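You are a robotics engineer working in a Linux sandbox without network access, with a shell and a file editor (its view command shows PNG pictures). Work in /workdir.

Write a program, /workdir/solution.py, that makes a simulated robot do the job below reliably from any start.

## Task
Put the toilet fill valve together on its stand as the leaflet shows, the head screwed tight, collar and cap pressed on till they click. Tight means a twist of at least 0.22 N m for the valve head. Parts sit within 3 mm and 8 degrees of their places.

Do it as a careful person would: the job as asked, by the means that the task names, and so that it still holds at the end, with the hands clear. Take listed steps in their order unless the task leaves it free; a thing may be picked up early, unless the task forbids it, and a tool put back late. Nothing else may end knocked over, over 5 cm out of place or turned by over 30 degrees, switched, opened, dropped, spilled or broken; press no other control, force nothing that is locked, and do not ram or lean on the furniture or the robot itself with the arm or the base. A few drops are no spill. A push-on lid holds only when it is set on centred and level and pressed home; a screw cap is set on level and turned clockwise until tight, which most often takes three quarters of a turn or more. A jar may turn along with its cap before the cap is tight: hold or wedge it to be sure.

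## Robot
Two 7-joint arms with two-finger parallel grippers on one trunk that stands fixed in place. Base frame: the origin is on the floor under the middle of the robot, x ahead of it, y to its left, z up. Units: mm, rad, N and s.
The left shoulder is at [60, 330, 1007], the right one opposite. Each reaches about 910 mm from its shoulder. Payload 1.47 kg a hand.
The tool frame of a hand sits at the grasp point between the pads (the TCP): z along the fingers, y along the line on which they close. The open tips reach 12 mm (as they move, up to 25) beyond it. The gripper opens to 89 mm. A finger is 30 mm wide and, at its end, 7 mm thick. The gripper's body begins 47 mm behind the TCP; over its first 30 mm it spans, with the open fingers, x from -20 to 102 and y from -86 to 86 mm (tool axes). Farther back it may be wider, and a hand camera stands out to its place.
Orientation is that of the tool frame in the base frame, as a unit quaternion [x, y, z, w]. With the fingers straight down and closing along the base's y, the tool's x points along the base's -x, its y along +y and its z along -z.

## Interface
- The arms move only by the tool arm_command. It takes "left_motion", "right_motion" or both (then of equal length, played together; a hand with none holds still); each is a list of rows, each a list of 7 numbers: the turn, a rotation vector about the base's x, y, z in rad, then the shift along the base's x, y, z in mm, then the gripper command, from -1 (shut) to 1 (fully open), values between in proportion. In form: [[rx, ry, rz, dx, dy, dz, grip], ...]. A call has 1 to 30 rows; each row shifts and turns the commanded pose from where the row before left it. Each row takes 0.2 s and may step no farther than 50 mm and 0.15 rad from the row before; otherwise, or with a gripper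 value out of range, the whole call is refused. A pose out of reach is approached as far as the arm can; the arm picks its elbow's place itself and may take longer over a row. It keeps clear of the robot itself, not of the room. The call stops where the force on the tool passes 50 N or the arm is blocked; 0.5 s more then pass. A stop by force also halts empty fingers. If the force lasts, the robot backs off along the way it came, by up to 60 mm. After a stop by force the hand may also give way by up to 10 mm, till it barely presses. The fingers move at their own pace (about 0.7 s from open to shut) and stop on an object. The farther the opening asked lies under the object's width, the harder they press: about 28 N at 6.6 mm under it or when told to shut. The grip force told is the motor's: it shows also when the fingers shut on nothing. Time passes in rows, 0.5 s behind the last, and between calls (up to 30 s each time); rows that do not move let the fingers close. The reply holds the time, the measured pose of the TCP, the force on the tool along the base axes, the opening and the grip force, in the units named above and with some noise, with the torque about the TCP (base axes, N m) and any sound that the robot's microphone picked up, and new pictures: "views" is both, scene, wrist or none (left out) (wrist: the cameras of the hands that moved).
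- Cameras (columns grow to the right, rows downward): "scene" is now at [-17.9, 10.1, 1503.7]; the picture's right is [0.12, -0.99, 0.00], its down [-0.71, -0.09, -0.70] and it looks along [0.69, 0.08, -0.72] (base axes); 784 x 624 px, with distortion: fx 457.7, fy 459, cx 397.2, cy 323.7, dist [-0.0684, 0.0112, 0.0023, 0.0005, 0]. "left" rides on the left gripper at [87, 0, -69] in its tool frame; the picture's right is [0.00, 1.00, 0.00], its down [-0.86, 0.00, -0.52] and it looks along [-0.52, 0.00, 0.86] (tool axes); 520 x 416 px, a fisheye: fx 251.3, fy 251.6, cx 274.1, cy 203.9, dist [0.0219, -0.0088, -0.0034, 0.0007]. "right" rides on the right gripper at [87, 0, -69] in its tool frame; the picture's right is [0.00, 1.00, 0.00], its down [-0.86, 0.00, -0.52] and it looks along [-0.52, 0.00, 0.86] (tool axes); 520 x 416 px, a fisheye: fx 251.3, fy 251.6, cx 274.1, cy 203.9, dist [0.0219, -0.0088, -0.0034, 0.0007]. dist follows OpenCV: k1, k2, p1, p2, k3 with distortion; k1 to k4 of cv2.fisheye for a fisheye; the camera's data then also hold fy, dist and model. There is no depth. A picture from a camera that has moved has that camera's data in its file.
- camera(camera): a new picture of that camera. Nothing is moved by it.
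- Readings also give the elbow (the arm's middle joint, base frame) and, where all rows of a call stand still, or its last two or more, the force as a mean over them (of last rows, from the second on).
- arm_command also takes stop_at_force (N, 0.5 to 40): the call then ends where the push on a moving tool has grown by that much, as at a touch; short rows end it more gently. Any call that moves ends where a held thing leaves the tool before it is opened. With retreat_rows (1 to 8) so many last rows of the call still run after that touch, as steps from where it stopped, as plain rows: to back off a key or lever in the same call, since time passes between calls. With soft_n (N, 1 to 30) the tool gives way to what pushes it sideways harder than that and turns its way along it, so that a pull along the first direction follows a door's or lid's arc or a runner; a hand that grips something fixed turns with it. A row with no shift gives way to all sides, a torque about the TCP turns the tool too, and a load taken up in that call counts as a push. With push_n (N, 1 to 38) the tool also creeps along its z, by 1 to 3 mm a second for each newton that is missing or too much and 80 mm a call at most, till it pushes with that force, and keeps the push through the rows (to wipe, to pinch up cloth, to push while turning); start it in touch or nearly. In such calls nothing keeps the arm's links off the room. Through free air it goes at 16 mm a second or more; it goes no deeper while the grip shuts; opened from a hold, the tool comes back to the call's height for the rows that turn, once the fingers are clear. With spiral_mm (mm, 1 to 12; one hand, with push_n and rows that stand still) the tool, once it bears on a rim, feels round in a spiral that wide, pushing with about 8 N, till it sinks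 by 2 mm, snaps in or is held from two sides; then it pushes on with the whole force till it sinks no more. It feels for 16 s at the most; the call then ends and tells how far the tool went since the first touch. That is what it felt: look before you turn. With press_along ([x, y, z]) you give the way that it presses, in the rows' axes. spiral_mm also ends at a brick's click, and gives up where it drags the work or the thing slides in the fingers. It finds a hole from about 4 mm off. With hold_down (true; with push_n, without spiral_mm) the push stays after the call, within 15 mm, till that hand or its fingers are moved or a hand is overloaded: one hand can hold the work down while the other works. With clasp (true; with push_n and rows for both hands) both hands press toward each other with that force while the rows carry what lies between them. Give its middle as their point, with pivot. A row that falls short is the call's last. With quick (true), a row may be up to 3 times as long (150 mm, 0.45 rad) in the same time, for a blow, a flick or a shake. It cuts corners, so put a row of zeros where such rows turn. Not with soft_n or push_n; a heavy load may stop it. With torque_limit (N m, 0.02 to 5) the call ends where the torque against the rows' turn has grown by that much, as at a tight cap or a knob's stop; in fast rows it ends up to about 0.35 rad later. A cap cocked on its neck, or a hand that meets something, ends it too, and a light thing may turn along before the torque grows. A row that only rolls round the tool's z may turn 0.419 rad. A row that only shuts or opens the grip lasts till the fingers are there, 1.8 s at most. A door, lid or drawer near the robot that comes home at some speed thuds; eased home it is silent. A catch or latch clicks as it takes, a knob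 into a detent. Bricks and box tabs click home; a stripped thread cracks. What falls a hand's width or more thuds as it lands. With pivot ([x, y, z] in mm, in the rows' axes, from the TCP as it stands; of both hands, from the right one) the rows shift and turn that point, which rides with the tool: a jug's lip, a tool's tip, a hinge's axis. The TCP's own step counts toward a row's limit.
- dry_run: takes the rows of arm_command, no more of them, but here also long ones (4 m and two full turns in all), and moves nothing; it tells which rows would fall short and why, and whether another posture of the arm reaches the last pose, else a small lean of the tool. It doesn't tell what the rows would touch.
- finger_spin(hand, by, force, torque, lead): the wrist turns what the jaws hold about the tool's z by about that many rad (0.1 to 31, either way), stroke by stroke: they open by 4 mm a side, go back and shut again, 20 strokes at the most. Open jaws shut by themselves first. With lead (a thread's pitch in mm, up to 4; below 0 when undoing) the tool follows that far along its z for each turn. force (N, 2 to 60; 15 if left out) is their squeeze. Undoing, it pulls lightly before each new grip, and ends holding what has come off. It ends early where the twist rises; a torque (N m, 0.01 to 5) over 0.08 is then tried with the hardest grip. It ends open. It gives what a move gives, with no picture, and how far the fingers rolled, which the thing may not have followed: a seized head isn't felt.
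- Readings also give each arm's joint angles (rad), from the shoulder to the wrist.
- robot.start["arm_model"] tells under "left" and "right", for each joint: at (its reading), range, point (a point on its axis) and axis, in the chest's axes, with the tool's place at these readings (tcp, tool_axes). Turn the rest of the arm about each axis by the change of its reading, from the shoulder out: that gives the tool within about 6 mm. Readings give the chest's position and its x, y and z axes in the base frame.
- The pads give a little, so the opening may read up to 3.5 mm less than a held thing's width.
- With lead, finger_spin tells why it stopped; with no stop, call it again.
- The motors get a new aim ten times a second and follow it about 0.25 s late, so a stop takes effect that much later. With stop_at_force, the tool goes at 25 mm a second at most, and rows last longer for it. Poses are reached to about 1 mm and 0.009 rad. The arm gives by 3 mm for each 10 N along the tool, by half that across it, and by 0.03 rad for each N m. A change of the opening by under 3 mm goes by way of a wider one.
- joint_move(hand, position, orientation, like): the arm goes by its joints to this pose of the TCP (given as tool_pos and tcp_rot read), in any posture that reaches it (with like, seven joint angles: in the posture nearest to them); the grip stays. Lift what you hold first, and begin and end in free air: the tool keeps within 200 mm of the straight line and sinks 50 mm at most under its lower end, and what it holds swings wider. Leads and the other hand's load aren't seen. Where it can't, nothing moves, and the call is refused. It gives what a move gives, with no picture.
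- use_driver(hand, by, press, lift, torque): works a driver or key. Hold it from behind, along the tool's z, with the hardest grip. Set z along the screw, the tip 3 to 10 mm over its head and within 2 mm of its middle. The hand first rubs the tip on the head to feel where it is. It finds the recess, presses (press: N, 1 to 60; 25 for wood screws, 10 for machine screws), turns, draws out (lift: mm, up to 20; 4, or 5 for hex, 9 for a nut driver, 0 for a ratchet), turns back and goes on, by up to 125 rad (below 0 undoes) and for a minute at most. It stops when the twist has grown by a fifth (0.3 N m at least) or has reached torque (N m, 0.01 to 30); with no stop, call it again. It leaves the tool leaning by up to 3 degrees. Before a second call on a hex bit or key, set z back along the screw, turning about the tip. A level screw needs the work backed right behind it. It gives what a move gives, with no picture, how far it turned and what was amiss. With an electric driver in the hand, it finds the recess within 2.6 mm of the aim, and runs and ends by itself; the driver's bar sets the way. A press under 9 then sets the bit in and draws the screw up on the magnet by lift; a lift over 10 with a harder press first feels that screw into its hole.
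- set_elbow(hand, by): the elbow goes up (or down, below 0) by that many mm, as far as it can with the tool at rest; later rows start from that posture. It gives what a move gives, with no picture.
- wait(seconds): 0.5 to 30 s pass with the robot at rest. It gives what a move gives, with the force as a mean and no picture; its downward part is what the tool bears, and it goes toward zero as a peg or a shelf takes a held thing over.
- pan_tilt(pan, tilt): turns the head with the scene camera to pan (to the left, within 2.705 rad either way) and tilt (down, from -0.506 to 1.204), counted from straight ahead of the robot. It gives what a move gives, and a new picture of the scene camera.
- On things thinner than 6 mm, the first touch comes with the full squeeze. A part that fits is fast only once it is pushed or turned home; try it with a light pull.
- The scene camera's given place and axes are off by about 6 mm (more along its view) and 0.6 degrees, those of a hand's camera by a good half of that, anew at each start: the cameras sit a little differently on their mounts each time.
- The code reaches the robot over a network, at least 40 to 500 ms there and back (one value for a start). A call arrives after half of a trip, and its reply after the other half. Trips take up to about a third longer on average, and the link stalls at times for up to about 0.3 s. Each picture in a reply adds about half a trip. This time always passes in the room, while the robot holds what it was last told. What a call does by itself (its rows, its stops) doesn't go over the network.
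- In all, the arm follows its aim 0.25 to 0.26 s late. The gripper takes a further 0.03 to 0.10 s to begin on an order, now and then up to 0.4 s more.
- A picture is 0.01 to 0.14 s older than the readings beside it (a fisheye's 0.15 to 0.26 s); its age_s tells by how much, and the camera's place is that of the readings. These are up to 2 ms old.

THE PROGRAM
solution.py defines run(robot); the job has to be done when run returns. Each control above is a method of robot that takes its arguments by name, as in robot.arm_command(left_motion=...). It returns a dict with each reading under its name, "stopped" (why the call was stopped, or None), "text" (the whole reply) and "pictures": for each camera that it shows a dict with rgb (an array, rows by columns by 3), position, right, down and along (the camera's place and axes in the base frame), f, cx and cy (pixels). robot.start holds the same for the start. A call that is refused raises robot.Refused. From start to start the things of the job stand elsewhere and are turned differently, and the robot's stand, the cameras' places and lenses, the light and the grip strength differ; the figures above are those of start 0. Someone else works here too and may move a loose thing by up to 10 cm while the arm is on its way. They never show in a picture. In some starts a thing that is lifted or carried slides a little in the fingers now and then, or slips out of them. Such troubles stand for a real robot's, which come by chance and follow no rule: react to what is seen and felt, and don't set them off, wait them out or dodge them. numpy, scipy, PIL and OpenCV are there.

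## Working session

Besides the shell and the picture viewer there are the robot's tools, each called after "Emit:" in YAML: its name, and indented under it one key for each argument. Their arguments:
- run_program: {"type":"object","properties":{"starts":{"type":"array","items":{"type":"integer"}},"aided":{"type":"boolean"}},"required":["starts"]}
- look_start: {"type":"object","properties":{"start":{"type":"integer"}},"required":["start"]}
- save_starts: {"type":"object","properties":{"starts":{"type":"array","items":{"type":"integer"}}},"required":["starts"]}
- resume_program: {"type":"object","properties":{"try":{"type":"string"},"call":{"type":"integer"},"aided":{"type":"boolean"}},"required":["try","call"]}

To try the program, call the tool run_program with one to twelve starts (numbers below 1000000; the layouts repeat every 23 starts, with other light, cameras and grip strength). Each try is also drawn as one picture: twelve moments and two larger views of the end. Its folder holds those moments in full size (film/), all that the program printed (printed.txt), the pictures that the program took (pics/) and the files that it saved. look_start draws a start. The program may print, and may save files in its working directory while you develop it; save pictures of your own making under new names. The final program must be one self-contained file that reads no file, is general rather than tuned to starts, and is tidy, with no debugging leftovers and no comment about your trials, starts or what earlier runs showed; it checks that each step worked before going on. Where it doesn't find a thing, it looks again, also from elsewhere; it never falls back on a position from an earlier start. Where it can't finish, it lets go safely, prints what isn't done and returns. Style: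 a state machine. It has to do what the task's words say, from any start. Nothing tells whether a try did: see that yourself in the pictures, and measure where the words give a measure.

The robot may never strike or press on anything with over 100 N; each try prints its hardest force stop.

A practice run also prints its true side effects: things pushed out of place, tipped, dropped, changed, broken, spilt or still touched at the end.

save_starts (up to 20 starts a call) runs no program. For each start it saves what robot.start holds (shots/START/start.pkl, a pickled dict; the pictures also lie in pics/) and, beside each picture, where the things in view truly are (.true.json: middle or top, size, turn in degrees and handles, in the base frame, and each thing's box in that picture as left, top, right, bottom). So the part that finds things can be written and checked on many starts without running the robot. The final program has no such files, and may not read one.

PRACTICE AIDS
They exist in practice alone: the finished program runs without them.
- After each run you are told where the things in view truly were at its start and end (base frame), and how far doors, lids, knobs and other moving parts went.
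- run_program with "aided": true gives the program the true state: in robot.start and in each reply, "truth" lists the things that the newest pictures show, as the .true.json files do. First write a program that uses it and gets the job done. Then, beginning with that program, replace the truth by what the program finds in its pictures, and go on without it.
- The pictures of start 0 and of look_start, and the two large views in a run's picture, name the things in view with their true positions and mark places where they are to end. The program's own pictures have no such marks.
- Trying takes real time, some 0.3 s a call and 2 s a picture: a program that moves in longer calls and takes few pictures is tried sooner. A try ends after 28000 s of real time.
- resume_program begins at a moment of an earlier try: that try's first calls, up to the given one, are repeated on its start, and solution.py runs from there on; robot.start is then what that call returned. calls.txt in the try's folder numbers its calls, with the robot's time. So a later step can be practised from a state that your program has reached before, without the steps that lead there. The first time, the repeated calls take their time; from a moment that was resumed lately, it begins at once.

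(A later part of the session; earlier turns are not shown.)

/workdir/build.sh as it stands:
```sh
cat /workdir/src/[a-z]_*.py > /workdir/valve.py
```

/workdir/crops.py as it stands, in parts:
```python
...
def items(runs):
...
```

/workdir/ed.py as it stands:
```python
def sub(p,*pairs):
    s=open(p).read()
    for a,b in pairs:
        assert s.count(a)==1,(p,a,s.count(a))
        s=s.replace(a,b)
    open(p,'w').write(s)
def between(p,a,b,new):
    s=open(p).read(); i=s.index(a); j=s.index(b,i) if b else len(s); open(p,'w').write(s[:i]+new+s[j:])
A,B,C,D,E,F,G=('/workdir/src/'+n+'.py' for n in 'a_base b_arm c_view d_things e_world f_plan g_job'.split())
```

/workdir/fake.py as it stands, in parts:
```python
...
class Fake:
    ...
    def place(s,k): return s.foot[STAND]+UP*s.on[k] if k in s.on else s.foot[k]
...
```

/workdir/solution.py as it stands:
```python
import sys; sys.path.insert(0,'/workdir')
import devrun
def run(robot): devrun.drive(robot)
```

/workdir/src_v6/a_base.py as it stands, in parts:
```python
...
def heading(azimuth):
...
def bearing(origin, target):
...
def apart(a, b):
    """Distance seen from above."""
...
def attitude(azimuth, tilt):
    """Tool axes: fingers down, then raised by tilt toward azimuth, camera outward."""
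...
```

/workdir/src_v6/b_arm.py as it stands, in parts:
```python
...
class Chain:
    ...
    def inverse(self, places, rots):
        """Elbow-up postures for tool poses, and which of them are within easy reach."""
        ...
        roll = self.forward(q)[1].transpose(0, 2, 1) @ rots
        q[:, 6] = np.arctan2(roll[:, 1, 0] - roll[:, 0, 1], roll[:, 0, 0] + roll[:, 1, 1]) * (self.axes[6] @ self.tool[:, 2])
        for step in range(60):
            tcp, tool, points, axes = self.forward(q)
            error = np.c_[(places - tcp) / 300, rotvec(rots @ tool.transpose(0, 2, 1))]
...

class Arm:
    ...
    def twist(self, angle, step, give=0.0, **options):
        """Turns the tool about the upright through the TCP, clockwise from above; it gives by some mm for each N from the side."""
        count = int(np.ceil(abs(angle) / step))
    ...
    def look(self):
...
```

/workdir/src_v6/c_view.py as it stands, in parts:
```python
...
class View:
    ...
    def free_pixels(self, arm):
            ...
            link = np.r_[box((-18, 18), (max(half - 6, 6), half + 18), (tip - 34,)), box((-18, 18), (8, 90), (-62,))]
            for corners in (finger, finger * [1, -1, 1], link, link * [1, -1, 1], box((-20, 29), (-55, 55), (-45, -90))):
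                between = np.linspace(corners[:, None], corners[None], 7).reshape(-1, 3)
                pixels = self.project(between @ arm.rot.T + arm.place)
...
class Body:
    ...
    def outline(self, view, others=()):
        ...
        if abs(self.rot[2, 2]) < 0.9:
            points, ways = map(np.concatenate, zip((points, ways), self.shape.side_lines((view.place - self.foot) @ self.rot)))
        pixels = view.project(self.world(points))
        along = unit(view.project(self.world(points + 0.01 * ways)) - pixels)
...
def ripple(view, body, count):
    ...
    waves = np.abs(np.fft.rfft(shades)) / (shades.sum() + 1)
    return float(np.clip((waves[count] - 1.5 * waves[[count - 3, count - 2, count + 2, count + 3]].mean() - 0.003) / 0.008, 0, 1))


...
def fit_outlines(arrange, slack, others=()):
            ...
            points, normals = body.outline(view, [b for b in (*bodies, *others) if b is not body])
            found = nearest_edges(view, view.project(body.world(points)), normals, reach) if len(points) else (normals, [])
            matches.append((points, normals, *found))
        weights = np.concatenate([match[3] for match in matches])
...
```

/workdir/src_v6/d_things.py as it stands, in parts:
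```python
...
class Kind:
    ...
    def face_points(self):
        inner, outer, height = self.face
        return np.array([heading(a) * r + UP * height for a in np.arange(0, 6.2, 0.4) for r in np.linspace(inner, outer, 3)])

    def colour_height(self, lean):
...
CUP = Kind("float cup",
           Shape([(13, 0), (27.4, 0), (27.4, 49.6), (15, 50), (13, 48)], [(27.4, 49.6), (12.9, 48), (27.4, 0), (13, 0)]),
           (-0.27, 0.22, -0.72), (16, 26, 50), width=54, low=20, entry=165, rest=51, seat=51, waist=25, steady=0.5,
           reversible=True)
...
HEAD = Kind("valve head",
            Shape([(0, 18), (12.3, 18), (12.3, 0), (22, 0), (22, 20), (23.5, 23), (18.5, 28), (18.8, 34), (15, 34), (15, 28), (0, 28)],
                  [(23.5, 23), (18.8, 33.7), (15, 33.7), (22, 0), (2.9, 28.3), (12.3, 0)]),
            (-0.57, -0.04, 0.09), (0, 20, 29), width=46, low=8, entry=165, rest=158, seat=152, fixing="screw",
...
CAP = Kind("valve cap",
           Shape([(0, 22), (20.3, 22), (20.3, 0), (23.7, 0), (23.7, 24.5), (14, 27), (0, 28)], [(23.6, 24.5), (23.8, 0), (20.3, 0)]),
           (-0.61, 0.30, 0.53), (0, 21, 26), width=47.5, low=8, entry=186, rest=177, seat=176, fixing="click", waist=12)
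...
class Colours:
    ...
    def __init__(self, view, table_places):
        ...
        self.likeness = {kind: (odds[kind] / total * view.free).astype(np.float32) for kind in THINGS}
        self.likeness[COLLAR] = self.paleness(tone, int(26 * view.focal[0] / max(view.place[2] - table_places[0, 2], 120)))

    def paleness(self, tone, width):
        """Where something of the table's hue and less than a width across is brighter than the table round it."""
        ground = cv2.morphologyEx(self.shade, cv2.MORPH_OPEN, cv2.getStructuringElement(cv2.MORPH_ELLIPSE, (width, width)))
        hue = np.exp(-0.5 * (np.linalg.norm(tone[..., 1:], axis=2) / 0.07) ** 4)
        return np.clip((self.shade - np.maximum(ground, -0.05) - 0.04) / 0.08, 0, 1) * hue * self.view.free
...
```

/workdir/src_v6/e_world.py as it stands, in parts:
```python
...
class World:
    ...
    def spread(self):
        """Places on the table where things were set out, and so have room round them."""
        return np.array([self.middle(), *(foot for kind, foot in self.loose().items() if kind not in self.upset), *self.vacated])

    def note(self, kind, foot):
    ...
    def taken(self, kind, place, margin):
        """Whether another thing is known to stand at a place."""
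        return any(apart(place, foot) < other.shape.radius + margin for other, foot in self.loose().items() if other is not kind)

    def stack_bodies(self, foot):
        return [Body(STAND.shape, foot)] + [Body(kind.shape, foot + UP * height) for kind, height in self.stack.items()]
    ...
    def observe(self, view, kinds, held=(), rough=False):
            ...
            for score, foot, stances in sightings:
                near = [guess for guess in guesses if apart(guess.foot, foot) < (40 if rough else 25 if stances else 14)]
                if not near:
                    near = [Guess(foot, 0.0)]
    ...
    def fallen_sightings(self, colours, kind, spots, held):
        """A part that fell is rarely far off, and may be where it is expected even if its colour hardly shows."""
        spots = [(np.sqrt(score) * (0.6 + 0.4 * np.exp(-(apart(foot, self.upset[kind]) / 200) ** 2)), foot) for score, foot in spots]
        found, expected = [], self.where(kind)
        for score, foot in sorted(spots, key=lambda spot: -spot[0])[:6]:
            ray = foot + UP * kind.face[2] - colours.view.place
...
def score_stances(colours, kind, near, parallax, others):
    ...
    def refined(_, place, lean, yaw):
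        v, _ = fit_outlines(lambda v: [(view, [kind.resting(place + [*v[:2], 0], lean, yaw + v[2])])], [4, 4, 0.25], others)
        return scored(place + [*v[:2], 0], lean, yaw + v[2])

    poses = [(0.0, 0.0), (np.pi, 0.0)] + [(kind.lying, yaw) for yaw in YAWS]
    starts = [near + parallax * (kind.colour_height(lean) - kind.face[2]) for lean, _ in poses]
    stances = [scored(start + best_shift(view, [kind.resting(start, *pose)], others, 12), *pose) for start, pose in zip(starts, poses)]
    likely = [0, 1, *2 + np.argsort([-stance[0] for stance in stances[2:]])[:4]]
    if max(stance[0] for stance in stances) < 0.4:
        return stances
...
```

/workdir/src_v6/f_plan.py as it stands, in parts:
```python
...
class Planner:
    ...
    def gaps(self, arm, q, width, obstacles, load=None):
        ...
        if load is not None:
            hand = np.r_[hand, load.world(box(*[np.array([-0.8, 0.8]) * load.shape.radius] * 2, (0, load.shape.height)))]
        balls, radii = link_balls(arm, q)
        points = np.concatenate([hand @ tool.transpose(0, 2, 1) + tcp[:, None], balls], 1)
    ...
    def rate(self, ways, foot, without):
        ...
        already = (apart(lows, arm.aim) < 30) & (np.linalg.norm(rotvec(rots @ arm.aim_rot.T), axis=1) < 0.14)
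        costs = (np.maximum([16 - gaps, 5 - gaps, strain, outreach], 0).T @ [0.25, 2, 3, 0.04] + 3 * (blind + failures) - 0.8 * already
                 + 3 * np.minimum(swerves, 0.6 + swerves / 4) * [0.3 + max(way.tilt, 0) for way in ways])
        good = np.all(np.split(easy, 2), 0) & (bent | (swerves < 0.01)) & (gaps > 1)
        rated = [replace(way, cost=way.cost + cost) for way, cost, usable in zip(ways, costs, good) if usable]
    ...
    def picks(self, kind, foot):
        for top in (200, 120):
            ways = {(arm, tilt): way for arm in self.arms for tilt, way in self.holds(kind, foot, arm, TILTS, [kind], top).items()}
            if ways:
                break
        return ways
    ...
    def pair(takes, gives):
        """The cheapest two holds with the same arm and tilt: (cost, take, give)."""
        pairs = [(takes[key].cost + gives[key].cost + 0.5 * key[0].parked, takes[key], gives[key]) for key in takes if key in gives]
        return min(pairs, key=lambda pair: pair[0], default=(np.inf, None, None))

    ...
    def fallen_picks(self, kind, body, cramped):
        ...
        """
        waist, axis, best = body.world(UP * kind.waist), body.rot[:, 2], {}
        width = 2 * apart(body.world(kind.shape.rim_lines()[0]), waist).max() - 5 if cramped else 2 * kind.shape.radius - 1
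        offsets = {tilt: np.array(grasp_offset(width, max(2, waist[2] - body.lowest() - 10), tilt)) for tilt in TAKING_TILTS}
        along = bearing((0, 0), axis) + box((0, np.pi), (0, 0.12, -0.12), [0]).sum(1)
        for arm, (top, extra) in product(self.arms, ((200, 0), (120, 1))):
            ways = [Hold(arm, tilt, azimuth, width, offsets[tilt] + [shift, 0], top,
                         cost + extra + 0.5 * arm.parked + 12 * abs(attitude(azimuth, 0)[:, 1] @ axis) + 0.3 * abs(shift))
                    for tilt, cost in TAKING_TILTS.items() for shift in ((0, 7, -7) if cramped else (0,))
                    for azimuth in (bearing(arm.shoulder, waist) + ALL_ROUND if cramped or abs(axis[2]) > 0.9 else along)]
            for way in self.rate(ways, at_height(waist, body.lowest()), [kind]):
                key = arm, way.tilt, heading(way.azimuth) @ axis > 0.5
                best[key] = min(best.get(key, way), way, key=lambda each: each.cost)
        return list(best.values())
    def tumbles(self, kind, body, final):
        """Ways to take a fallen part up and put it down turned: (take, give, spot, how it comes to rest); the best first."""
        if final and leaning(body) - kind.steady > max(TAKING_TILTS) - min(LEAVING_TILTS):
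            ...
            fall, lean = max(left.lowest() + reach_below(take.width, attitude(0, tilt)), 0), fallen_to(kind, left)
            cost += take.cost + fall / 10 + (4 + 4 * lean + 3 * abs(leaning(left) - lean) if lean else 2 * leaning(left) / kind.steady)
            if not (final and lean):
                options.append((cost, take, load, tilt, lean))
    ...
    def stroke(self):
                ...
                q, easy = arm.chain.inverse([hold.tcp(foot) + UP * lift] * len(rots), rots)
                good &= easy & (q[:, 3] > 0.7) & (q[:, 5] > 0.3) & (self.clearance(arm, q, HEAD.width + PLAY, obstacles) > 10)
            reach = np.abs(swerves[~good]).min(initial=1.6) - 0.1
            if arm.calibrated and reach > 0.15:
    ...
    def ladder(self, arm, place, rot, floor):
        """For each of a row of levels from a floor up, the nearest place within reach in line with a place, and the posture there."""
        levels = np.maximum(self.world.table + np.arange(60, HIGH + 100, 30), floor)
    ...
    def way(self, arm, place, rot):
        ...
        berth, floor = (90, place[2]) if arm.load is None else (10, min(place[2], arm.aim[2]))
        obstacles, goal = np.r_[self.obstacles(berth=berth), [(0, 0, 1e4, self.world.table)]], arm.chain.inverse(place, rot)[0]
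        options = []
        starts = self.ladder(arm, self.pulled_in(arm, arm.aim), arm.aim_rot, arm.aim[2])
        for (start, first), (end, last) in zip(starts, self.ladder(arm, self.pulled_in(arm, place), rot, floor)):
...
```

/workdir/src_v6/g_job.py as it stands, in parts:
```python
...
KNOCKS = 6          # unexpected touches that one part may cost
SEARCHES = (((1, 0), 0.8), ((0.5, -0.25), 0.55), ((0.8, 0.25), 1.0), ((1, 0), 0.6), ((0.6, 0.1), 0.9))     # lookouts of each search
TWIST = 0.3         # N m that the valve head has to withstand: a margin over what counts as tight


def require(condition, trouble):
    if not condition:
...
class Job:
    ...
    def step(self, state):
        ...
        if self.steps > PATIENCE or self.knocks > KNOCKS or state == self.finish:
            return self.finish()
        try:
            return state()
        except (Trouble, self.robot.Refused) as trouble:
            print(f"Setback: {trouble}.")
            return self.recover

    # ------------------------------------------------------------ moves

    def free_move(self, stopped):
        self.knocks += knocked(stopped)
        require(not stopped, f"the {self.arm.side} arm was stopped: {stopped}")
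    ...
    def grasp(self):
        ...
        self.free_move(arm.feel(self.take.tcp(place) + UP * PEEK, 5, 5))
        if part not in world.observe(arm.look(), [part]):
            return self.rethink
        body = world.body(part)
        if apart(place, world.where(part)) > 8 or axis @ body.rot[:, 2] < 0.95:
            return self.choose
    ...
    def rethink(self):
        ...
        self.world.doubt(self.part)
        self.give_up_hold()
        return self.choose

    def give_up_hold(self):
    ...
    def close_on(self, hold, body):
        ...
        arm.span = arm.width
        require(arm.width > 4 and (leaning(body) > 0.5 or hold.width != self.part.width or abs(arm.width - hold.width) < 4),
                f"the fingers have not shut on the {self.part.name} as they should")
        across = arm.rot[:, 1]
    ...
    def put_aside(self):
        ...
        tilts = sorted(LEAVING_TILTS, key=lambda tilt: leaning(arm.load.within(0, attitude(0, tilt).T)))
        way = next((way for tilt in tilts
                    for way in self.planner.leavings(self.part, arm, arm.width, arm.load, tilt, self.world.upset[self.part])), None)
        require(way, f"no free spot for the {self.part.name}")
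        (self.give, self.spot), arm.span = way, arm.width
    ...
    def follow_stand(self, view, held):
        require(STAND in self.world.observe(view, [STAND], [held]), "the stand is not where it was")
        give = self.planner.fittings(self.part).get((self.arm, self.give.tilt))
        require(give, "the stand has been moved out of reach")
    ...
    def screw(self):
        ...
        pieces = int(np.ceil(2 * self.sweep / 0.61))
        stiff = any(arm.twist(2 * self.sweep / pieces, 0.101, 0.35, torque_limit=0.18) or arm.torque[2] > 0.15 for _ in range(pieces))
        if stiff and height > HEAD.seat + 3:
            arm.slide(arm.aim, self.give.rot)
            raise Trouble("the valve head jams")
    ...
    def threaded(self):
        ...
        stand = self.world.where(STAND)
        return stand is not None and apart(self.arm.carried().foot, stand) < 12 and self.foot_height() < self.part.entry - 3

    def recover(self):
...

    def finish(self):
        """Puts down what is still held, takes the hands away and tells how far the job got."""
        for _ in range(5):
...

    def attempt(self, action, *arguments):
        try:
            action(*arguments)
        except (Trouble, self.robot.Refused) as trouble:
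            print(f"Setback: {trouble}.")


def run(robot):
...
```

```bash
cd /workdir; cat > /tmp/tidy.py <<'EOF'
import sys; sys.path.insert(0,'/workdir')
from ed import *
sub(B,
("""        q[:, 6] = np.arctan2(roll[:, 1, 0] - roll[:, 0, 1], roll[:, 0, 0] + roll[:, 1, 1]) * (self.axes[6] @ self.tool[:, 2])
""","""        q[:, 6] = np.arctan2(roll[:, 1, 0] - roll[:, 0, 1], roll[:, 0, 0] + roll[:, 1, 1])
        q[:, 6] *= self.axes[6] @ self.tool[:, 2]
"""),
('''"""Turns the tool about the upright through the TCP, clockwise from above; it gives by some mm for each N from the side."""''',
 '''"""Turns the tool clockwise about the upright through the TCP; it gives by some mm for each N from the side."""'''))
sub(C,
("""            for corners in (finger, finger * [1, -1, 1], link, link * [1, -1, 1], box((-20, 29), (-55, 55), (-45, -90))):
""","""            palm = box((-20, 29), (-55, 55), (-45, -90))
            for corners in (finger, finger * [1, -1, 1], link, link * [1, -1, 1], palm):
"""),
("""            points, ways = map(np.concatenate, zip((points, ways), self.shape.side_lines((view.place - self.foot) @ self.rot)))
""","""            side_points, side_ways = self.shape.side_lines((view.place - self.foot) @ self.rot)
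            points, ways = np.r_[points, side_points], np.r_[ways, side_ways]
"""),
("""    return float(np.clip((waves[count] - 1.5 * waves[[count - 3, count - 2, count + 2, count + 3]].mean() - 0.003) / 0.008, 0, 1))
""","""    noise = waves[count + np.array([-3, -2, 2, 3])].mean()
    return float(np.clip((waves[count] - 1.5 * noise - 0.003) / 0.008, 0, 1))
"""),
("""            found = nearest_edges(view, view.project(body.world(points)), normals, reach) if len(points) else (normals, [])
""","""            pixels = view.project(body.world(points))
            found = nearest_edges(view, pixels, normals, reach) if len(points) else (pixels, [])
"""))
sub(D,
("""        return np.array([heading(a) * r + UP * height for a in np.arange(0, 6.2, 0.4) for r in np.linspace(inner, outer, 3)])
""","""        return np.array([heading(angle) * radius + UP * height
                         for angle in np.arange(0, 6.2, 0.4) for radius in np.linspace(inner, outer, 3)])
"""),
("""(13, 48)], [(27.4, 49.6),""","""(13, 48)],
                 [(27.4, 49.6),"""),
("""(23.5, 23), (18.5, 28), (18.8, 34),""","""(23.5, 23),
                   (18.5, 28), (18.8, 34),"""),
("""(0, 28)], [(23.6, 24.5),""","""(0, 28)],
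                 [(23.6, 24.5),"""),
("""        self.likeness[COLLAR] = self.paleness(tone, int(26 * view.focal[0] / max(view.place[2] - table_places[0, 2], 120)))
""","""        distance = max(view.place[2] - table_places[0, 2], 120)
        self.likeness[COLLAR] = self.paleness(tone, int(26 * view.focal[0] / distance))
"""),
("""        ground = cv2.morphologyEx(self.shade, cv2.MORPH_OPEN, cv2.getStructuringElement(cv2.MORPH_ELLIPSE, (width, width)))
""","""        disc = cv2.getStructuringElement(cv2.MORPH_ELLIPSE, (width, width))
        ground = cv2.morphologyEx(self.shade, cv2.MORPH_OPEN, disc)
"""))
sub(E,
("""        return np.array([self.middle(), *(foot for kind, foot in self.loose().items() if kind not in self.upset), *self.vacated])
""","""        untouched = [foot for kind, foot in self.loose().items() if kind not in self.upset]
        return np.array([self.middle(), *untouched, *self.vacated])
"""),
("""        return any(apart(place, foot) < other.shape.radius + margin for other, foot in self.loose().items() if other is not kind)
""","""        return any(apart(place, foot) < other.shape.radius + margin
                   for other, foot in self.loose().items() if other is not kind)
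"""),
("""                near = [guess for guess in guesses if apart(guess.foot, foot) < (40 if rough else 25 if stances else 14)]
""","""                slack = 40 if rough else 25 if stances else 14
                near = [guess for guess in guesses if apart(guess.foot, foot) < slack]
"""),
("""        spots = [(np.sqrt(score) * (0.6 + 0.4 * np.exp(-(apart(foot, self.upset[kind]) / 200) ** 2)), foot) for score, foot in spots]
""","""        spots = [(np.sqrt(score) * (0.6 + 0.4 * np.exp(-(apart(foot, self.upset[kind]) / 200) ** 2)), foot)
                 for score, foot in spots]
"""),
("""        v, _ = fit_outlines(lambda v: [(view, [kind.resting(place + [*v[:2], 0], lean, yaw + v[2])])], [4, 4, 0.25], others)
        return scored(place + [*v[:2], 0], lean, yaw + v[2])
""","""        def pose(v):
            return place + [*v[:2], 0], lean, yaw + v[2]

        values, _ = fit_outlines(lambda v: [(view, [kind.resting(*pose(v))])], [4, 4, 0.25], others)
        return scored(*pose(values))
"""),
("""    stances = [scored(start + best_shift(view, [kind.resting(start, *pose)], others, 12), *pose) for start, pose in zip(starts, poses)]
""","""    stances = [scored(start + best_shift(view, [kind.resting(start, *pose)], others, 12), *pose)
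               for start, pose in zip(starts, poses)]
"""))
sub(F,
("""            hand = np.r_[hand, load.world(box(*[np.array([-0.8, 0.8]) * load.shape.radius] * 2, (0, load.shape.height)))]
""","""            sides = np.array([-0.8, 0.8]) * load.shape.radius
            hand = np.r_[hand, load.world(box(sides, sides, (0, load.shape.height)))]
"""),
("""        costs = (np.maximum([16 - gaps, 5 - gaps, strain, outreach], 0).T @ [0.25, 2, 3, 0.04] + 3 * (blind + failures) - 0.8 * already
""","""        costs = (np.maximum([16 - gaps, 5 - gaps, strain, outreach], 0).T @ [0.25, 2, 3, 0.04]
                 + 3 * (blind + failures) - 0.8 * already
"""),
("""            ways = {(arm, tilt): way for arm in self.arms for tilt, way in self.holds(kind, foot, arm, TILTS, [kind], top).items()}
""","""            ways = {(arm, tilt): way for arm in self.arms
                    for tilt, way in self.holds(kind, foot, arm, TILTS, [kind], top).items()}
"""),
("""        pairs = [(takes[key].cost + gives[key].cost + 0.5 * key[0].parked, takes[key], gives[key]) for key in takes if key in gives]
""","""        pairs = [(take.cost + gives[key].cost + 0.5 * take.arm.parked, take, gives[key])
                 for key, take in takes.items() if key in gives]
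"""),
("""        waist, axis, best = body.world(UP * kind.waist), body.rot[:, 2], {}
        width = 2 * apart(body.world(kind.shape.rim_lines()[0]), waist).max() - 5 if cramped else 2 * kind.shape.radius - 1
        offsets = {tilt: np.array(grasp_offset(width, max(2, waist[2] - body.lowest() - 10), tilt)) for tilt in TAKING_TILTS}
        along = bearing((0, 0), axis) + box((0, np.pi), (0, 0.12, -0.12), [0]).sum(1)
        for arm, (top, extra) in product(self.arms, ((200, 0), (120, 1))):
            ways = [Hold(arm, tilt, azimuth, width, offsets[tilt] + [shift, 0], top,
                         cost + extra + 0.5 * arm.parked + 12 * abs(attitude(azimuth, 0)[:, 1] @ axis) + 0.3 * abs(shift))
                    for tilt, cost in TAKING_TILTS.items() for shift in ((0, 7, -7) if cramped else (0,))
                    for azimuth in (bearing(arm.shoulder, waist) + ALL_ROUND if cramped or abs(axis[2]) > 0.9 else along)]
""","""        waist, axis, best = body.world(UP * kind.waist), body.rot[:, 2], {}
        width, shifts = 2 * kind.shape.radius - 1, (0,)
        if cramped:
            width, shifts = 2 * apart(body.world(kind.shape.rim_lines()[0]), waist).max() - 5, (0, 7, -7)
        low = max(2, waist[2] - body.lowest() - 10)
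        along = bearing((0, 0), axis) + box((0, np.pi), (0, 0.12, -0.12), [0]).sum(1)
        for arm, (top, extra) in product(self.arms, ((200, 0), (120, 1))):
            azimuths = bearing(arm.shoulder, waist) + ALL_ROUND if cramped or abs(axis[2]) > 0.9 else along
            ways = [Hold(arm, tilt, azimuth, width, np.add(grasp_offset(width, low, tilt), (shift, 0)), top,
                         cost + extra + 0.5 * arm.parked + 0.3 * abs(shift) + 12 * abs(attitude(azimuth, 0)[:, 1] @ axis))
                    for (tilt, cost), shift, azimuth in product(TAKING_TILTS.items(), shifts, azimuths)]
"""),
('''"""Ways to take a fallen part up and put it down turned: (take, give, spot, how it comes to rest); the best first."""''',
 '''"""Ways to take a fallen part up and put it down turned, the best first: (take, give, spot, how it rests)."""'''),
("""            cost += take.cost + fall / 10 + (4 + 4 * lean + 3 * abs(leaning(left) - lean) if lean else 2 * leaning(left) / kind.steady)
""","""            askew = 4 + 4 * lean + 3 * abs(leaning(left) - lean) if lean else 2 * leaning(left) / kind.steady
            cost += take.cost + fall / 10 + askew
"""),
("""                good &= easy & (q[:, 3] > 0.7) & (q[:, 5] > 0.3) & (self.clearance(arm, q, HEAD.width + PLAY, obstacles) > 10)
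""","""                clear = self.clearance(arm, q, HEAD.width + PLAY, obstacles) > 10
                good &= easy & clear & (q[:, 3] > 0.7) & (q[:, 5] > 0.3)
"""),
('''"""For each of a row of levels from a floor up, the nearest place within reach in line with a place, and the posture there."""''',
 '''"""For each level from a floor up, the nearest place within reach over a place, and the posture there."""'''),
("""        obstacles, goal = np.r_[self.obstacles(berth=berth), [(0, 0, 1e4, self.world.table)]], arm.chain.inverse(place, rot)[0]
        options = []
""","""        obstacles = np.r_[self.obstacles(berth=berth), [(0, 0, 1e4, self.world.table)]]
        goal, options = arm.chain.inverse(place, rot)[0], []
"""))
sub(G,
("""SEARCHES = (((1, 0), 0.8), ((0.5, -0.25), 0.55), ((0.8, 0.25), 1.0), ((1, 0), 0.6), ((0.6, 0.1), 0.9))     # lookouts of each search
TWIST = 0.3         # N m that the valve head has to withstand: a margin over what counts as tight
""","""TWIST = 0.3         # N m that the valve head has to withstand: a margin over what counts as tight
SEARCHES = (        # for each search, how far to its side each hand goes to look, and at what tilt
    ((1, 0), 0.8), ((0.5, -0.25), 0.55), ((0.8, 0.25), 1.0), ((1, 0), 0.6), ((0.6, 0.1), 0.9))
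"""),
("""            return self.finish()
        try:
            return state()
        except (Trouble, self.robot.Refused) as trouble:
            print(f"Setback: {trouble}.")
            return self.recover
""","""            return self.finish()
        return self.attempt(state)

    def attempt(self, action, *arguments):
        \"\"\"Does a step; whatever goes wrong in it leads to the recovery, so that a hand is never left as it is.\"\"\"
        try:
            return action(*arguments)
        except Exception as trouble:
            print(f"Setback: {trouble}.")
            return self.recover
"""),
("""
    def attempt(self, action, *arguments):
        try:
            action(*arguments)
        except (Trouble, self.robot.Refused) as trouble:
            print(f"Setback: {trouble}.")
""",""),
("""                self.give_up_hold()
                self.attempt(lambda: self.withdraw() or self.put_aside()())
""","""                self.attempt(self.empty_hand)
"""),
("""    def finish(self):
""","""    def empty_hand(self):
        self.give_up_hold()
        if not self.withdraw():
            self.put_aside()
            self.set_down()

    def finish(self):
"""),
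("""        require(arm.width > 4 and (leaning(body) > 0.5 or hold.width != self.part.width or abs(arm.width - hold.width) < 4),
""","""        usual = leaning(body) <= 0.5 and hold.width == self.part.width
        require(abs(arm.width - hold.width) < 4 if usual else arm.width > 4,
"""),
("""        way = next((way for tilt in tilts
                    for way in self.planner.leavings(self.part, arm, arm.width, arm.load, tilt, self.world.upset[self.part])), None)
""","""        origin = self.world.upset[self.part]
        way = next((way for tilt in tilts
                    for way in self.planner.leavings(self.part, arm, arm.width, arm.load, tilt, origin)), None)
"""),
("""        stiff = any(arm.twist(2 * self.sweep / pieces, 0.101, 0.35, torque_limit=0.18) or arm.torque[2] > 0.15 for _ in range(pieces))
""","""        stiff = any(arm.twist(2 * self.sweep / pieces, 0.101, 0.35, torque_limit=0.18) or arm.torque[2] > 0.15
                    for _ in range(pieces))
"""),
("""        return stand is not None and apart(self.arm.carried().foot, stand) < 12 and self.foot_height() < self.part.entry - 3
""","""        over = stand is not None and apart(self.arm.carried().foot, stand) < 12
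        return over and self.foot_height() < self.part.entry - 3
"""),
("""        if part not in world.observe(arm.look(), [part]):
            return self.rethink
        body = world.body(part)
""","""        if part not in world.observe(arm.look(), [part]) or world.where(part) is None:
            return self.rethink
        body = world.body(part)
"""),
("""        require(STAND in self.world.observe(view, [STAND], [held]), "the stand is not where it was")
""","""        shown = STAND in self.world.observe(view, [STAND], [held])
        require(shown and self.world.where(STAND) is not None, "the stand is not where it was")
"""))
EOF
python3 /tmp/tidy.py && sh build.sh && for f in src/*.py; do awk -v f=$(basename $f) 'length>120{print f":"NR": "$0}' $f; done; python3 -c "import valve"
```

```text
f_plan.py:263:                          cost + extra + 0.5 * arm.parked + 0.3 * abs(shift) + 12 * abs(attitude(azimuth, 0)[:, 1] @ axis))
```

```bash
cd /workdir; export OMP_NUM_THREADS=1; python3 - <<'EOF'
from ed import *
sub(F,("""            ways = [Hold(arm, tilt, azimuth, width, np.add(grasp_offset(width, low, tilt), (shift, 0)), top,
                         cost + extra + 0.5 * arm.parked + 0.3 * abs(shift) + 12 * abs(attitude(azimuth, 0)[:, 1] @ axis))
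""","""            extra += 0.5 * arm.parked
            ways = [Hold(arm, tilt, azimuth, width, np.add(grasp_offset(width, low, tilt), (shift, 0)), top,
                         cost + extra + 0.3 * abs(shift) + 12 * abs(attitude(azimuth, 0)[:, 1] @ axis))
"""))
EOF
sh build.sh; time timeout 570 python3 fake.py 11 0.02 0.08 | cut -c1-260
```

```text
(0, 1100) ok   steps=91 calls=488 elbow=-377  ['move stand', 'drop head 3.1', 'tumble head 3.1->1.7 fall 0', 'tumble head 1.5->0.5 fall 0'] {'the valve head is not in the fingers as it should b': 1}
(1, 1101) ok   steps=77 calls=409 elbow=-456   
(2, 1102) ok   steps=94 calls=486 elbow=-370  ['drop washer 3.1', 'tumble washer 3.1->1.2 fall 11', 'drop washer 0.0'] {'the cone washer is not in the fingers as it should ': 2}
(3, 1103) ok   steps=78 calls=433 elbow=-420   
(4, 1104) ok   steps=88 calls=463 elbow=-366  ['move washer', 'drop collar 1.6', 'tumble collar 1.6->0.5 fall 3', 'move seal'] {'the lock collar is not in the fingers as it should ': 1}
(5, 1105) ok   steps=77 calls=407 elbow=-393  ['move washer'] 
(6, 1106) ok   steps=82 calls=453 elbow=-443  ['move washer'] 
(7, 1107) ok   steps=77 calls=408 elbow=-365   
(8, 1108) ok   steps=83 calls=459 elbow=-361  ['move stand', 'move washer', 'move collar'] 
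(9, 1109) ok   steps=77 calls=415 elbow=-367   
(10, 1110) ok   steps=92 calls=483 elbow=-375  ['move washer', 'drop cup 3.1', 'tumble cup 3.1->1.7 fall 0', 'tumble cup 1.6->0.5 fall 0'] {'the float cup is not in the fingers as it should be': 1}
(11, 1111) ok   steps=77 calls=410 elbow=-427  ['move stand'] 
(12, 1112) ok   steps=112 calls=619 elbow=-495  ['move stand', 'move stand', 'drop cap 1.6', 'drop cap 1.6', 'drop cap 3.1', 'tumble cap 3.1->1.7 fall 0', 'tumble cap 1.6->0.5 fall 0'] {'the valve cap is not in the fingers as it should be': 3}
(13, 1113) ok   steps=79 calls=437 elbow=-467  ['move stand'] 
(14, 1114) ok   steps=82 calls=442 elbow=-248  ['move collar', 'move cup'] 
(15, 1115) ok   steps=78 calls=416 elbow=-378  ['move washer', 'move filter', 'move cap'] 
(16, 1116) ok   steps=95 calls=508 elbow=-472  ['drop filter 3.1', 'drop filter 0.0'] {'the inlet filter is not in the fingers as it should': 2}
(17, 1117) ok   steps=103 calls=550 elbow=-425  ['drop collar 1.6', 'tumble collar 1.6->0.5 fall 3', 'drop filter 3.1', 'drop filter 0.0'] {'the lock collar is not in the fingers as it should ': 1, 'the inlet filter is not in the fingers as it should': 2}
(18, 1118) ok   steps=78 calls=424 elbow=-369  ['move stand'] 
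(19, 1119) ok   steps=76 calls=400 elbow=-249   
(20, 1120) ok   steps=78 calls=424 elbow=-438  ['move washer'] 
(21, 1121) ok   steps=76 calls=404 elbow=-481   
(22, 1122) ok   steps=91 calls=470 elbow=-358  ['drop collar 0.0', 'drop cap 0.0'] {'the lock collar is not in the fingers as it should ': 1, 'the valve cap is not in the fingers as it should be': 1}
real	4m5.041s
user	7m27.612s
sys	0m9.877s
```

```bash
cd /workdir; cp -r src src_v7; cp valve.py solution.py
```

```text
(no output)
```

Emit:
run_program:
  starts: [200,201,202,203,204,205,206,207,208,209,210,211]
  aided: false

```text
start 200: the program ran to its end; ended at 968 s after 501 calls; force stops 0; side effects: none; picture: runs/042_start200/film.png
truly, at the start (base frame, mm): valve stand middle [701.0, -31.0, 822.0], turned -83.0 degrees; cone washer middle [817.0, -87.0, 747.0], turned 23.0 degrees; float cup middle [601.0, 95.0, 765.0], turned 90.0 degrees; inlet filter middle [561.0, -94.0, 755.0], turned -25.0 degrees; valve seal middle [685.0, 107.0, 749.0], turned -67.0 degrees; lock collar middle [671.0, 186.0, 748.0], turned -153.0 degrees; valve head middle [682.0, -185.0, 757.0], turned -89.0 degrees; valve cap middle [783.0, -329.0, 754.0], turned -113.0 degrees; filter holder middle [595.0, -165.0, 748.0], turned -90.0 degrees
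truly, at the end (base frame, mm): valve stand middle [703.0, -27.0, 822.0], turned -87.0 degrees; cone washer middle [702.0, -28.0, 767.0], turned 30.0 degrees; float cup middle [702.0, -27.0, 816.0], turned 80.0 degrees; valve head middle [703.0, -27.0, 909.0], turned -108.0 degrees; valve cap middle [703.0, -27.0, 930.0], turned -85.0 degrees
Setback: the left arm was stopped: stopped in row 7 (left hand): the held thing left the tool; the commanded pose is now the measured one.
The fill valve is put together.

start 201: the program ran to its end; ended at 853 s after 448 calls; force stops 0; side effects: none; picture: runs/042_start201/film.png
truly, at the start (base frame, mm): valve stand middle [697.0, -15.0, 822.0], turned -83.0 degrees; cone washer middle [603.0, 92.0, 747.0], turned 12.0 degrees; float cup middle [730.0, 127.0, 765.0], turned 85.0 degrees; inlet filter middle [543.0, -1.0, 755.0], turned 159.0 degrees; valve seal middle [595.0, 18.0, 749.0], turned -128.0 degrees; lock collar middle [607.0, 203.0, 748.0], turned -63.0 degrees; valve head middle [665.0, -139.0, 757.0], turned 74.0 degrees; valve cap middle [815.0, -257.0, 754.0], turned 27.0 degrees; filter holder middle [595.0, -165.0, 748.0], turned -90.0 degrees
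truly, at the end (base frame, mm): valve stand middle [697.0, -15.0, 822.0], turned -83.0 degrees; cone washer middle [697.0, -14.0, 767.0], turned 7.0 degrees; float cup middle [697.0, -14.0, 816.0], turned 73.0 degrees; inlet filter middle [697.0, -14.0, 899.0], turned 164.0 degrees; valve seal middle [697.0, -15.0, 928.0], turned -134.0 degrees; valve head middle [697.0, -15.0, 909.0], turned 63.0 degrees; valve cap middle [697.0, -15.0, 930.0], turned 47.0 degrees
The fill valve is put together.

start 202: the program ran to its end; ended at 666 s after 425 calls; force stops 0; side effects: none; picture: runs/042_start202/film.png
truly, at the start (base frame, mm): valve stand middle [706.0, 126.0, 822.0], turned 179.0 degrees; cone washer middle [609.0, 238.0, 747.0], turned 135.0 degrees; float cup middle [734.0, -75.0, 765.0], turned 116.0 degrees; inlet filter middle [660.0, -116.0, 755.0], turned -159.0 degrees; valve seal middle [663.0, 7.0, 749.0], turned 59.0 degrees; lock collar middle [689.0, 249.0, 748.0], turned -125.0 degrees; valve head middle [610.0, -207.0, 757.0], turned 54.0 degrees; valve cap middle [584.0, 112.0, 754.0], turned 129.0 degrees; filter holder middle [595.0, -65.0, 748.0], turned -90.0 degrees
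truly, at the end (base frame, mm): valve stand middle [706.0, 125.0, 822.0], turned 178.0 degrees; cone washer middle [706.0, 126.0, 767.0], turned 132.0 degrees; float cup middle [707.0, 125.0, 816.0], turned 128.0 degrees; lock collar middle [706.0, 125.0, 783.0], turned -136.0 degrees; valve head middle [706.0, 125.0, 909.0], turned 61.0 degrees; valve cap middle [706.0, 125.0, 930.0], turned 134.0 degrees
The fill valve is put together.

start 203: the program ran to its end; ended at 800 s after 448 calls; force stops 0; side effects: none; picture: runs/042_start203/film.png
truly, at the start (base frame, mm): valve stand middle [570.0, -443.0, 822.0], turned -137.0 degrees; cone washer middle [649.0, -324.0, 747.0], turned 120.0 degrees; float cup middle [743.0, -241.0, 765.0], turned 59.0 degrees; inlet filter middle [292.0, -554.0, 755.0], turned 107.0 degrees; valve seal middle [527.0, -303.0, 749.0], turned 33.0 degrees; lock collar middle [678.0, -146.0, 748.0], turned -99.0 degrees; valve head middle [436.0, -535.0, 757.0], turned -177.0 degrees; valve cap middle [443.0, -665.0, 754.0], turned -125.0 degrees; filter holder middle [410.0, -431.0, 748.0], turned -135.0 degrees
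truly, at the end (base frame, mm): valve stand middle [570.0, -444.0, 822.0], turned -137.0 degrees; cone washer middle [570.0, -444.0, 767.0], turned 98.0 degrees; float cup middle [570.0, -444.0, 816.0], turned 34.0 degrees; inlet filter middle [570.0, -443.0, 899.0], turned 137.0 degrees; valve seal middle [570.0, -443.0, 928.0], turned 20.0 degrees; lock collar middle [570.0, -444.0, 783.0], turned -127.0 degrees; valve head middle [570.0, -444.0, 909.0], turned -179.0 degrees; valve cap middle [570.0, -444.0, 930.0], turned -96.0 degrees
Setback: the right arm was stopped: stopped in row 2 (right hand): the held thing left the tool; the commanded pose is now the measured one.
The fill valve is put together.

start 204: the program ran to its end; ended at 820 s after 471 calls; force stops 0; side effects: none; picture: runs/042_start204/film.png
truly, at the start (base frame, mm): valve stand middle [682.0, -16.0, 822.0], turned 123.0 degrees; cone washer middle [617.0, 143.0, 747.0], turned -122.0 degrees; float cup middle [734.0, 132.0, 765.0], turned 95.0 degrees; inlet filter middle [584.0, -320.0, 755.0], turned -94.0 degrees; valve seal middle [560.0, 74.0, 749.0], turned -139.0 degrees; lock collar middle [644.0, 298.0, 748.0], turned -140.0 degrees; valve head middle [790.0, -266.0, 757.0], turned -100.0 degrees; valve cap middle [680.0, -191.0, 754.0], turned -10.0 degrees; filter holder middle [595.0, -165.0, 748.0], turned -90.0 degrees
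truly, at the end (base frame, mm): valve stand middle [682.0, -15.0, 822.0], turned 123.0 degrees; cone washer middle [682.0, -14.0, 767.0], turned -133.0 degrees; float cup middle [682.0, -15.0, 816.0], turned 82.0 degrees; inlet filter middle [683.0, -15.0, 899.0], turned -72.0 degrees; valve seal middle [682.0, -15.0, 928.0], turned -147.0 degrees; lock collar middle [682.0, -15.0, 783.0], turned -166.0 degrees; valve head middle [682.0, -15.0, 909.0], turned -94.0 degrees; valve cap middle [682.0, -15.0, 930.0], turned 7.0 degrees
Setback: the right arm was stopped: stopped in row 4 (right hand): the force on the tool changed by as much as was asked; the commanded pose now lies on the row's line, as far along as the tool got.
The fill valve is put together.

start 205: the program ran to its end; ended at 793 s after 417 calls; force stops 0; side effects: none; picture: runs/042_start205/film.png
truly, at the start (base frame, mm): valve stand middle [698.0, -89.0, 822.0], turned -94.0 degrees; cone washer middle [717.0, 97.0, 747.0], turned 73.0 degrees; float cup middle [678.0, 262.0, 765.0], turned -114.0 degrees; inlet filter middle [746.0, -213.0, 755.0], turned -29.0 degrees; valve seal middle [648.0, -324.0, 749.0], turned 1.0 degrees; lock collar middle [584.0, 107.0, 748.0], turned -175.0 degrees; valve head middle [668.0, -226.0, 757.0], turned -149.0 degrees; valve cap middle [688.0, 18.0, 754.0], turned 76.0 degrees; filter holder middle [595.0, -165.0, 748.0], turned -90.0 degrees
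truly, at the end (base frame, mm): valve stand middle [697.0, -88.0, 822.0], turned -94.0 degrees; cone washer middle [697.0, -88.0, 767.0], turned 69.0 degrees; float cup middle [697.0, -88.0, 816.0], turned -142.0 degrees; lock collar middle [697.0, -88.0, 783.0], turned 175.0 degrees; valve head middle [698.0, -88.0, 909.0], turned -158.0 degrees; valve cap middle [698.0, -88.0, 930.0], turned 69.0 degrees
The fill valve is put together.

start 206: the program ran to its end; ended at 689 s after 456 calls; force stops 0; side effects: none; picture: runs/042_start206/film.png
truly, at the start (base frame, mm): valve stand middle [699.0, 53.0, 822.0], turned -94.0 degrees; cone washer middle [639.0, 164.0, 747.0], turned 160.0 degrees; float cup middle [822.0, -87.0, 765.0], turned -59.0 degrees; inlet filter middle [731.0, -77.0, 755.0], turned -176.0 degrees; valve seal middle [610.0, -247.0, 749.0], turned -125.0 degrees; lock collar middle [730.0, 158.0, 748.0], turned 124.0 degrees; valve head middle [582.0, -158.0, 757.0], turned 144.0 degrees; valve cap middle [702.0, -209.0, 754.0], turned 75.0 degrees; filter holder middle [595.0, -65.0, 748.0], turned -90.0 degrees
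truly, at the end (base frame, mm): valve stand middle [700.0, 55.0, 822.0], turned -96.0 degrees; cone washer middle [700.0, 55.0, 767.0], turned 144.0 degrees; float cup middle [700.0, 54.0, 816.0], turned -47.0 degrees; valve head middle [700.0, 55.0, 909.0], turned 134.0 degrees; valve cap middle [700.0, 55.0, 930.0], turned 89.0 degrees
The fill valve is put together.

start 207: the program ran to its end; ended at 713 s after 411 calls; force stops 0; side effects: none; picture: runs/042_start207/film.png
truly, at the start (base frame, mm): valve stand middle [697.0, 56.0, 822.0], turned -92.0 degrees; cone washer middle [589.0, 47.0, 747.0], turned -15.0 degrees; float cup middle [624.0, 206.0, 765.0], turned -72.0 degrees; inlet filter middle [687.0, -225.0, 755.0], turned 175.0 degrees; valve seal middle [676.0, -101.0, 749.0], turned -119.0 degrees; lock collar middle [668.0, 313.0, 748.0], turned -157.0 degrees; valve head middle [703.0, -171.0, 757.0], turned -6.0 degrees; valve cap middle [830.0, -9.0, 754.0], turned 2.0 degrees; filter holder middle [595.0, -65.0, 748.0], turned -90.0 degrees
truly, at the end (base frame, mm): valve stand middle [698.0, 57.0, 822.0], turned -93.0 degrees; cone washer middle [698.0, 58.0, 767.0], turned -19.0 degrees; float cup middle [697.0, 58.0, 816.0], turned -81.0 degrees; valve seal middle [697.0, 57.0, 928.0], turned -107.0 degrees; valve head middle [698.0, 57.0, 909.0], turned -22.0 degrees; valve cap middle [698.0, 57.0, 930.0], turned 12.0 degrees
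The fill valve is put together.

start 208: the program ran to its end; ended at 714 s after 416 calls; force stops 0; side effects: none; picture: runs/042_start208/film.png
truly, at the start (base frame, mm): valve stand middle [724.0, -128.0, 822.0], turned 124.0 degrees; cone washer middle [600.0, 75.0, 747.0], turned 0.0 degrees; float cup middle [709.0, 205.0, 765.0], turned 38.0 degrees; inlet filter middle [596.0, 12.0, 755.0], turned -98.0 degrees; valve seal middle [652.0, -313.0, 749.0], turned -4.0 degrees; lock collar middle [599.0, 214.0, 748.0], turned 60.0 degrees; valve head middle [767.0, -282.0, 757.0], turned -157.0 degrees; valve cap middle [570.0, -273.0, 754.0], turned -115.0 degrees; filter holder middle [595.0, -165.0, 748.0], turned -90.0 degrees
truly, at the end (base frame, mm): valve stand middle [723.0, -129.0, 822.0], turned 124.0 degrees; cone washer middle [724.0, -128.0, 767.0], turned -10.0 degrees; float cup middle [722.0, -128.0, 816.0], turned 14.0 degrees; inlet filter middle [723.0, -128.0, 899.0], turned -103.0 degrees; valve seal middle [723.0, -129.0, 928.0], turned 12.0 degrees; lock collar middle [723.0, -129.0, 783.0], turned 37.0 degrees; valve head middle [723.0, -129.0, 909.0], turned -163.0 degrees; valve cap middle [723.0, -129.0, 930.0], turned -104.0 degrees
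The fill valve is put together.

start 209: the program ran to its end; ended at 791 s after 434 calls; force stops 0; side effects: none; picture: runs/042_start209/film.png
truly, at the start (base frame, mm): valve stand middle [702.0, 113.0, 822.0], turned -1.0 degrees; cone washer middle [706.0, 323.0, 747.0], turned -12.0 degrees; float cup middle [582.0, 18.0, 765.0], turned 82.0 degrees; inlet filter middle [559.0, 99.0, 755.0], turned -14.0 degrees; valve seal middle [701.0, -86.0, 749.0], turned -101.0 degrees; lock collar middle [618.0, 297.0, 748.0], turned -138.0 degrees; valve head middle [616.0, -201.0, 757.0], turned -174.0 degrees; valve cap middle [856.0, -80.0, 754.0], turned 126.0 degrees; filter holder middle [595.0, -65.0, 748.0], turned -90.0 degrees
truly, at the end (base frame, mm): valve stand middle [702.0, 113.0, 822.0], turned -2.0 degrees; cone washer middle [702.0, 113.0, 767.0], turned -113.0 degrees; float cup middle [702.0, 113.0, 816.0], turned 92.0 degrees; valve seal middle [702.0, 113.0, 928.0], turned -86.0 degrees; lock collar middle [702.0, 113.0, 783.0], turned -155.0 degrees; valve head middle [702.0, 113.0, 909.0], turned -170.0 degrees; valve cap middle [702.0, 113.0, 930.0], turned 143.0 degrees
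Setback: the left arm was stopped: stopped in row 1 (left hand): the held thing left the tool; the commanded pose is now the measured one.
The fill valve is put together.

start 210: the program ran to its end; ended at 737 s after 443 calls; force stops 0; side effects: none; picture: runs/042_start210/film.png
truly, at the start (base frame, mm): valve stand middle [708.0, -30.0, 822.0], turned -95.0 degrees; cone washer middle [650.0, 237.0, 747.0], turned -116.0 degrees; float cup middle [656.0, 120.0, 765.0], turned 4.0 degrees; inlet filter middle [726.0, 113.0, 755.0], turned 4.0 degrees; valve seal middle [574.0, -297.0, 749.0], turned -77.0 degrees; lock collar middle [601.0, -47.0, 748.0], turned -86.0 degrees; valve head middle [602.0, -204.0, 757.0], turned -138.0 degrees; valve cap middle [755.0, -189.0, 754.0], turned 174.0 degrees; filter holder middle [595.0, -115.0, 748.0], turned -90.0 degrees
truly, at the end (base frame, mm): valve stand middle [709.0, -29.0, 822.0], turned -96.0 degrees; cone washer middle [710.0, -29.0, 767.0], turned -138.0 degrees; float cup middle [709.0, -29.0, 816.0], turned -7.0 degrees; valve seal middle [709.0, -29.0, 928.0], turned -55.0 degrees; lock collar middle [709.0, -29.0, 783.0], turned -56.0 degrees; valve head middle [709.0, -29.0, 909.0], turned -143.0 degrees; valve cap middle [709.0, -29.0, 930.0], turned -172.0 degrees
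The fill valve is put together.

start 211: the program ran to its end; ended at 714 s after 418 calls; force stops 0; side effects: none; picture: runs/042_start211/film.png
truly, at the start (base frame, mm): valve stand middle [698.0, 82.0, 822.0], turned -90.0 degrees; cone washer middle [524.0, 44.0, 747.0], turned -45.0 degrees; float cup middle [576.0, 141.0, 765.0], turned -40.0 degrees; inlet filter middle [655.0, 196.0, 755.0], turned 130.0 degrees; valve seal middle [710.0, -128.0, 749.0], turned -88.0 degrees; lock collar middle [817.0, 9.0, 748.0], turned 131.0 degrees; valve head middle [702.0, -199.0, 757.0], turned 98.0 degrees; valve cap middle [593.0, -252.0, 754.0], turned 122.0 degrees; filter holder middle [595.0, -65.0, 748.0], turned -90.0 degrees
truly, at the end (base frame, mm): valve stand middle [698.0, 83.0, 822.0], turned -90.0 degrees; cone washer middle [697.0, 83.0, 767.0], turned -51.0 degrees; float cup middle [698.0, 82.0, 816.0], turned -49.0 degrees; lock collar middle [698.0, 83.0, 783.0], turned 139.0 degrees; valve head middle [698.0, 83.0, 909.0], turned 100.0 degrees; valve cap middle [698.0, 83.0, 930.0], turned 148.0 degrees
The fill valve is put together.
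```

```bash
cd /workdir; ls runs/042_start200 runs/042_start200/film; ls runs/042_start200/pics | wc -l; head -5 runs/042_start200/calls.txt | cut -c1-300; grep -n -i "torque\|snap\|click\|thud" runs/042_start200/calls.txt | cut -c1-260 | tail -20
```

```text
runs/042_start200:
calls.txt
film
film.png
pics
printed.txt
solution.py

runs/042_start200/film:
00_0s.png
01_30s.png
02_67s.png
03_102s.png
04_151s.png
05_221s.png
06_347s.png
07_485s.png
08_635s.png
09_743s.png
10_870s.png
11_968s.png
130
1 2.9 s set_elbow
2 7.0 s joint_move
3 8.8 s set_elbow
4 13.0 s joint_move
5 13.4 s camera
```

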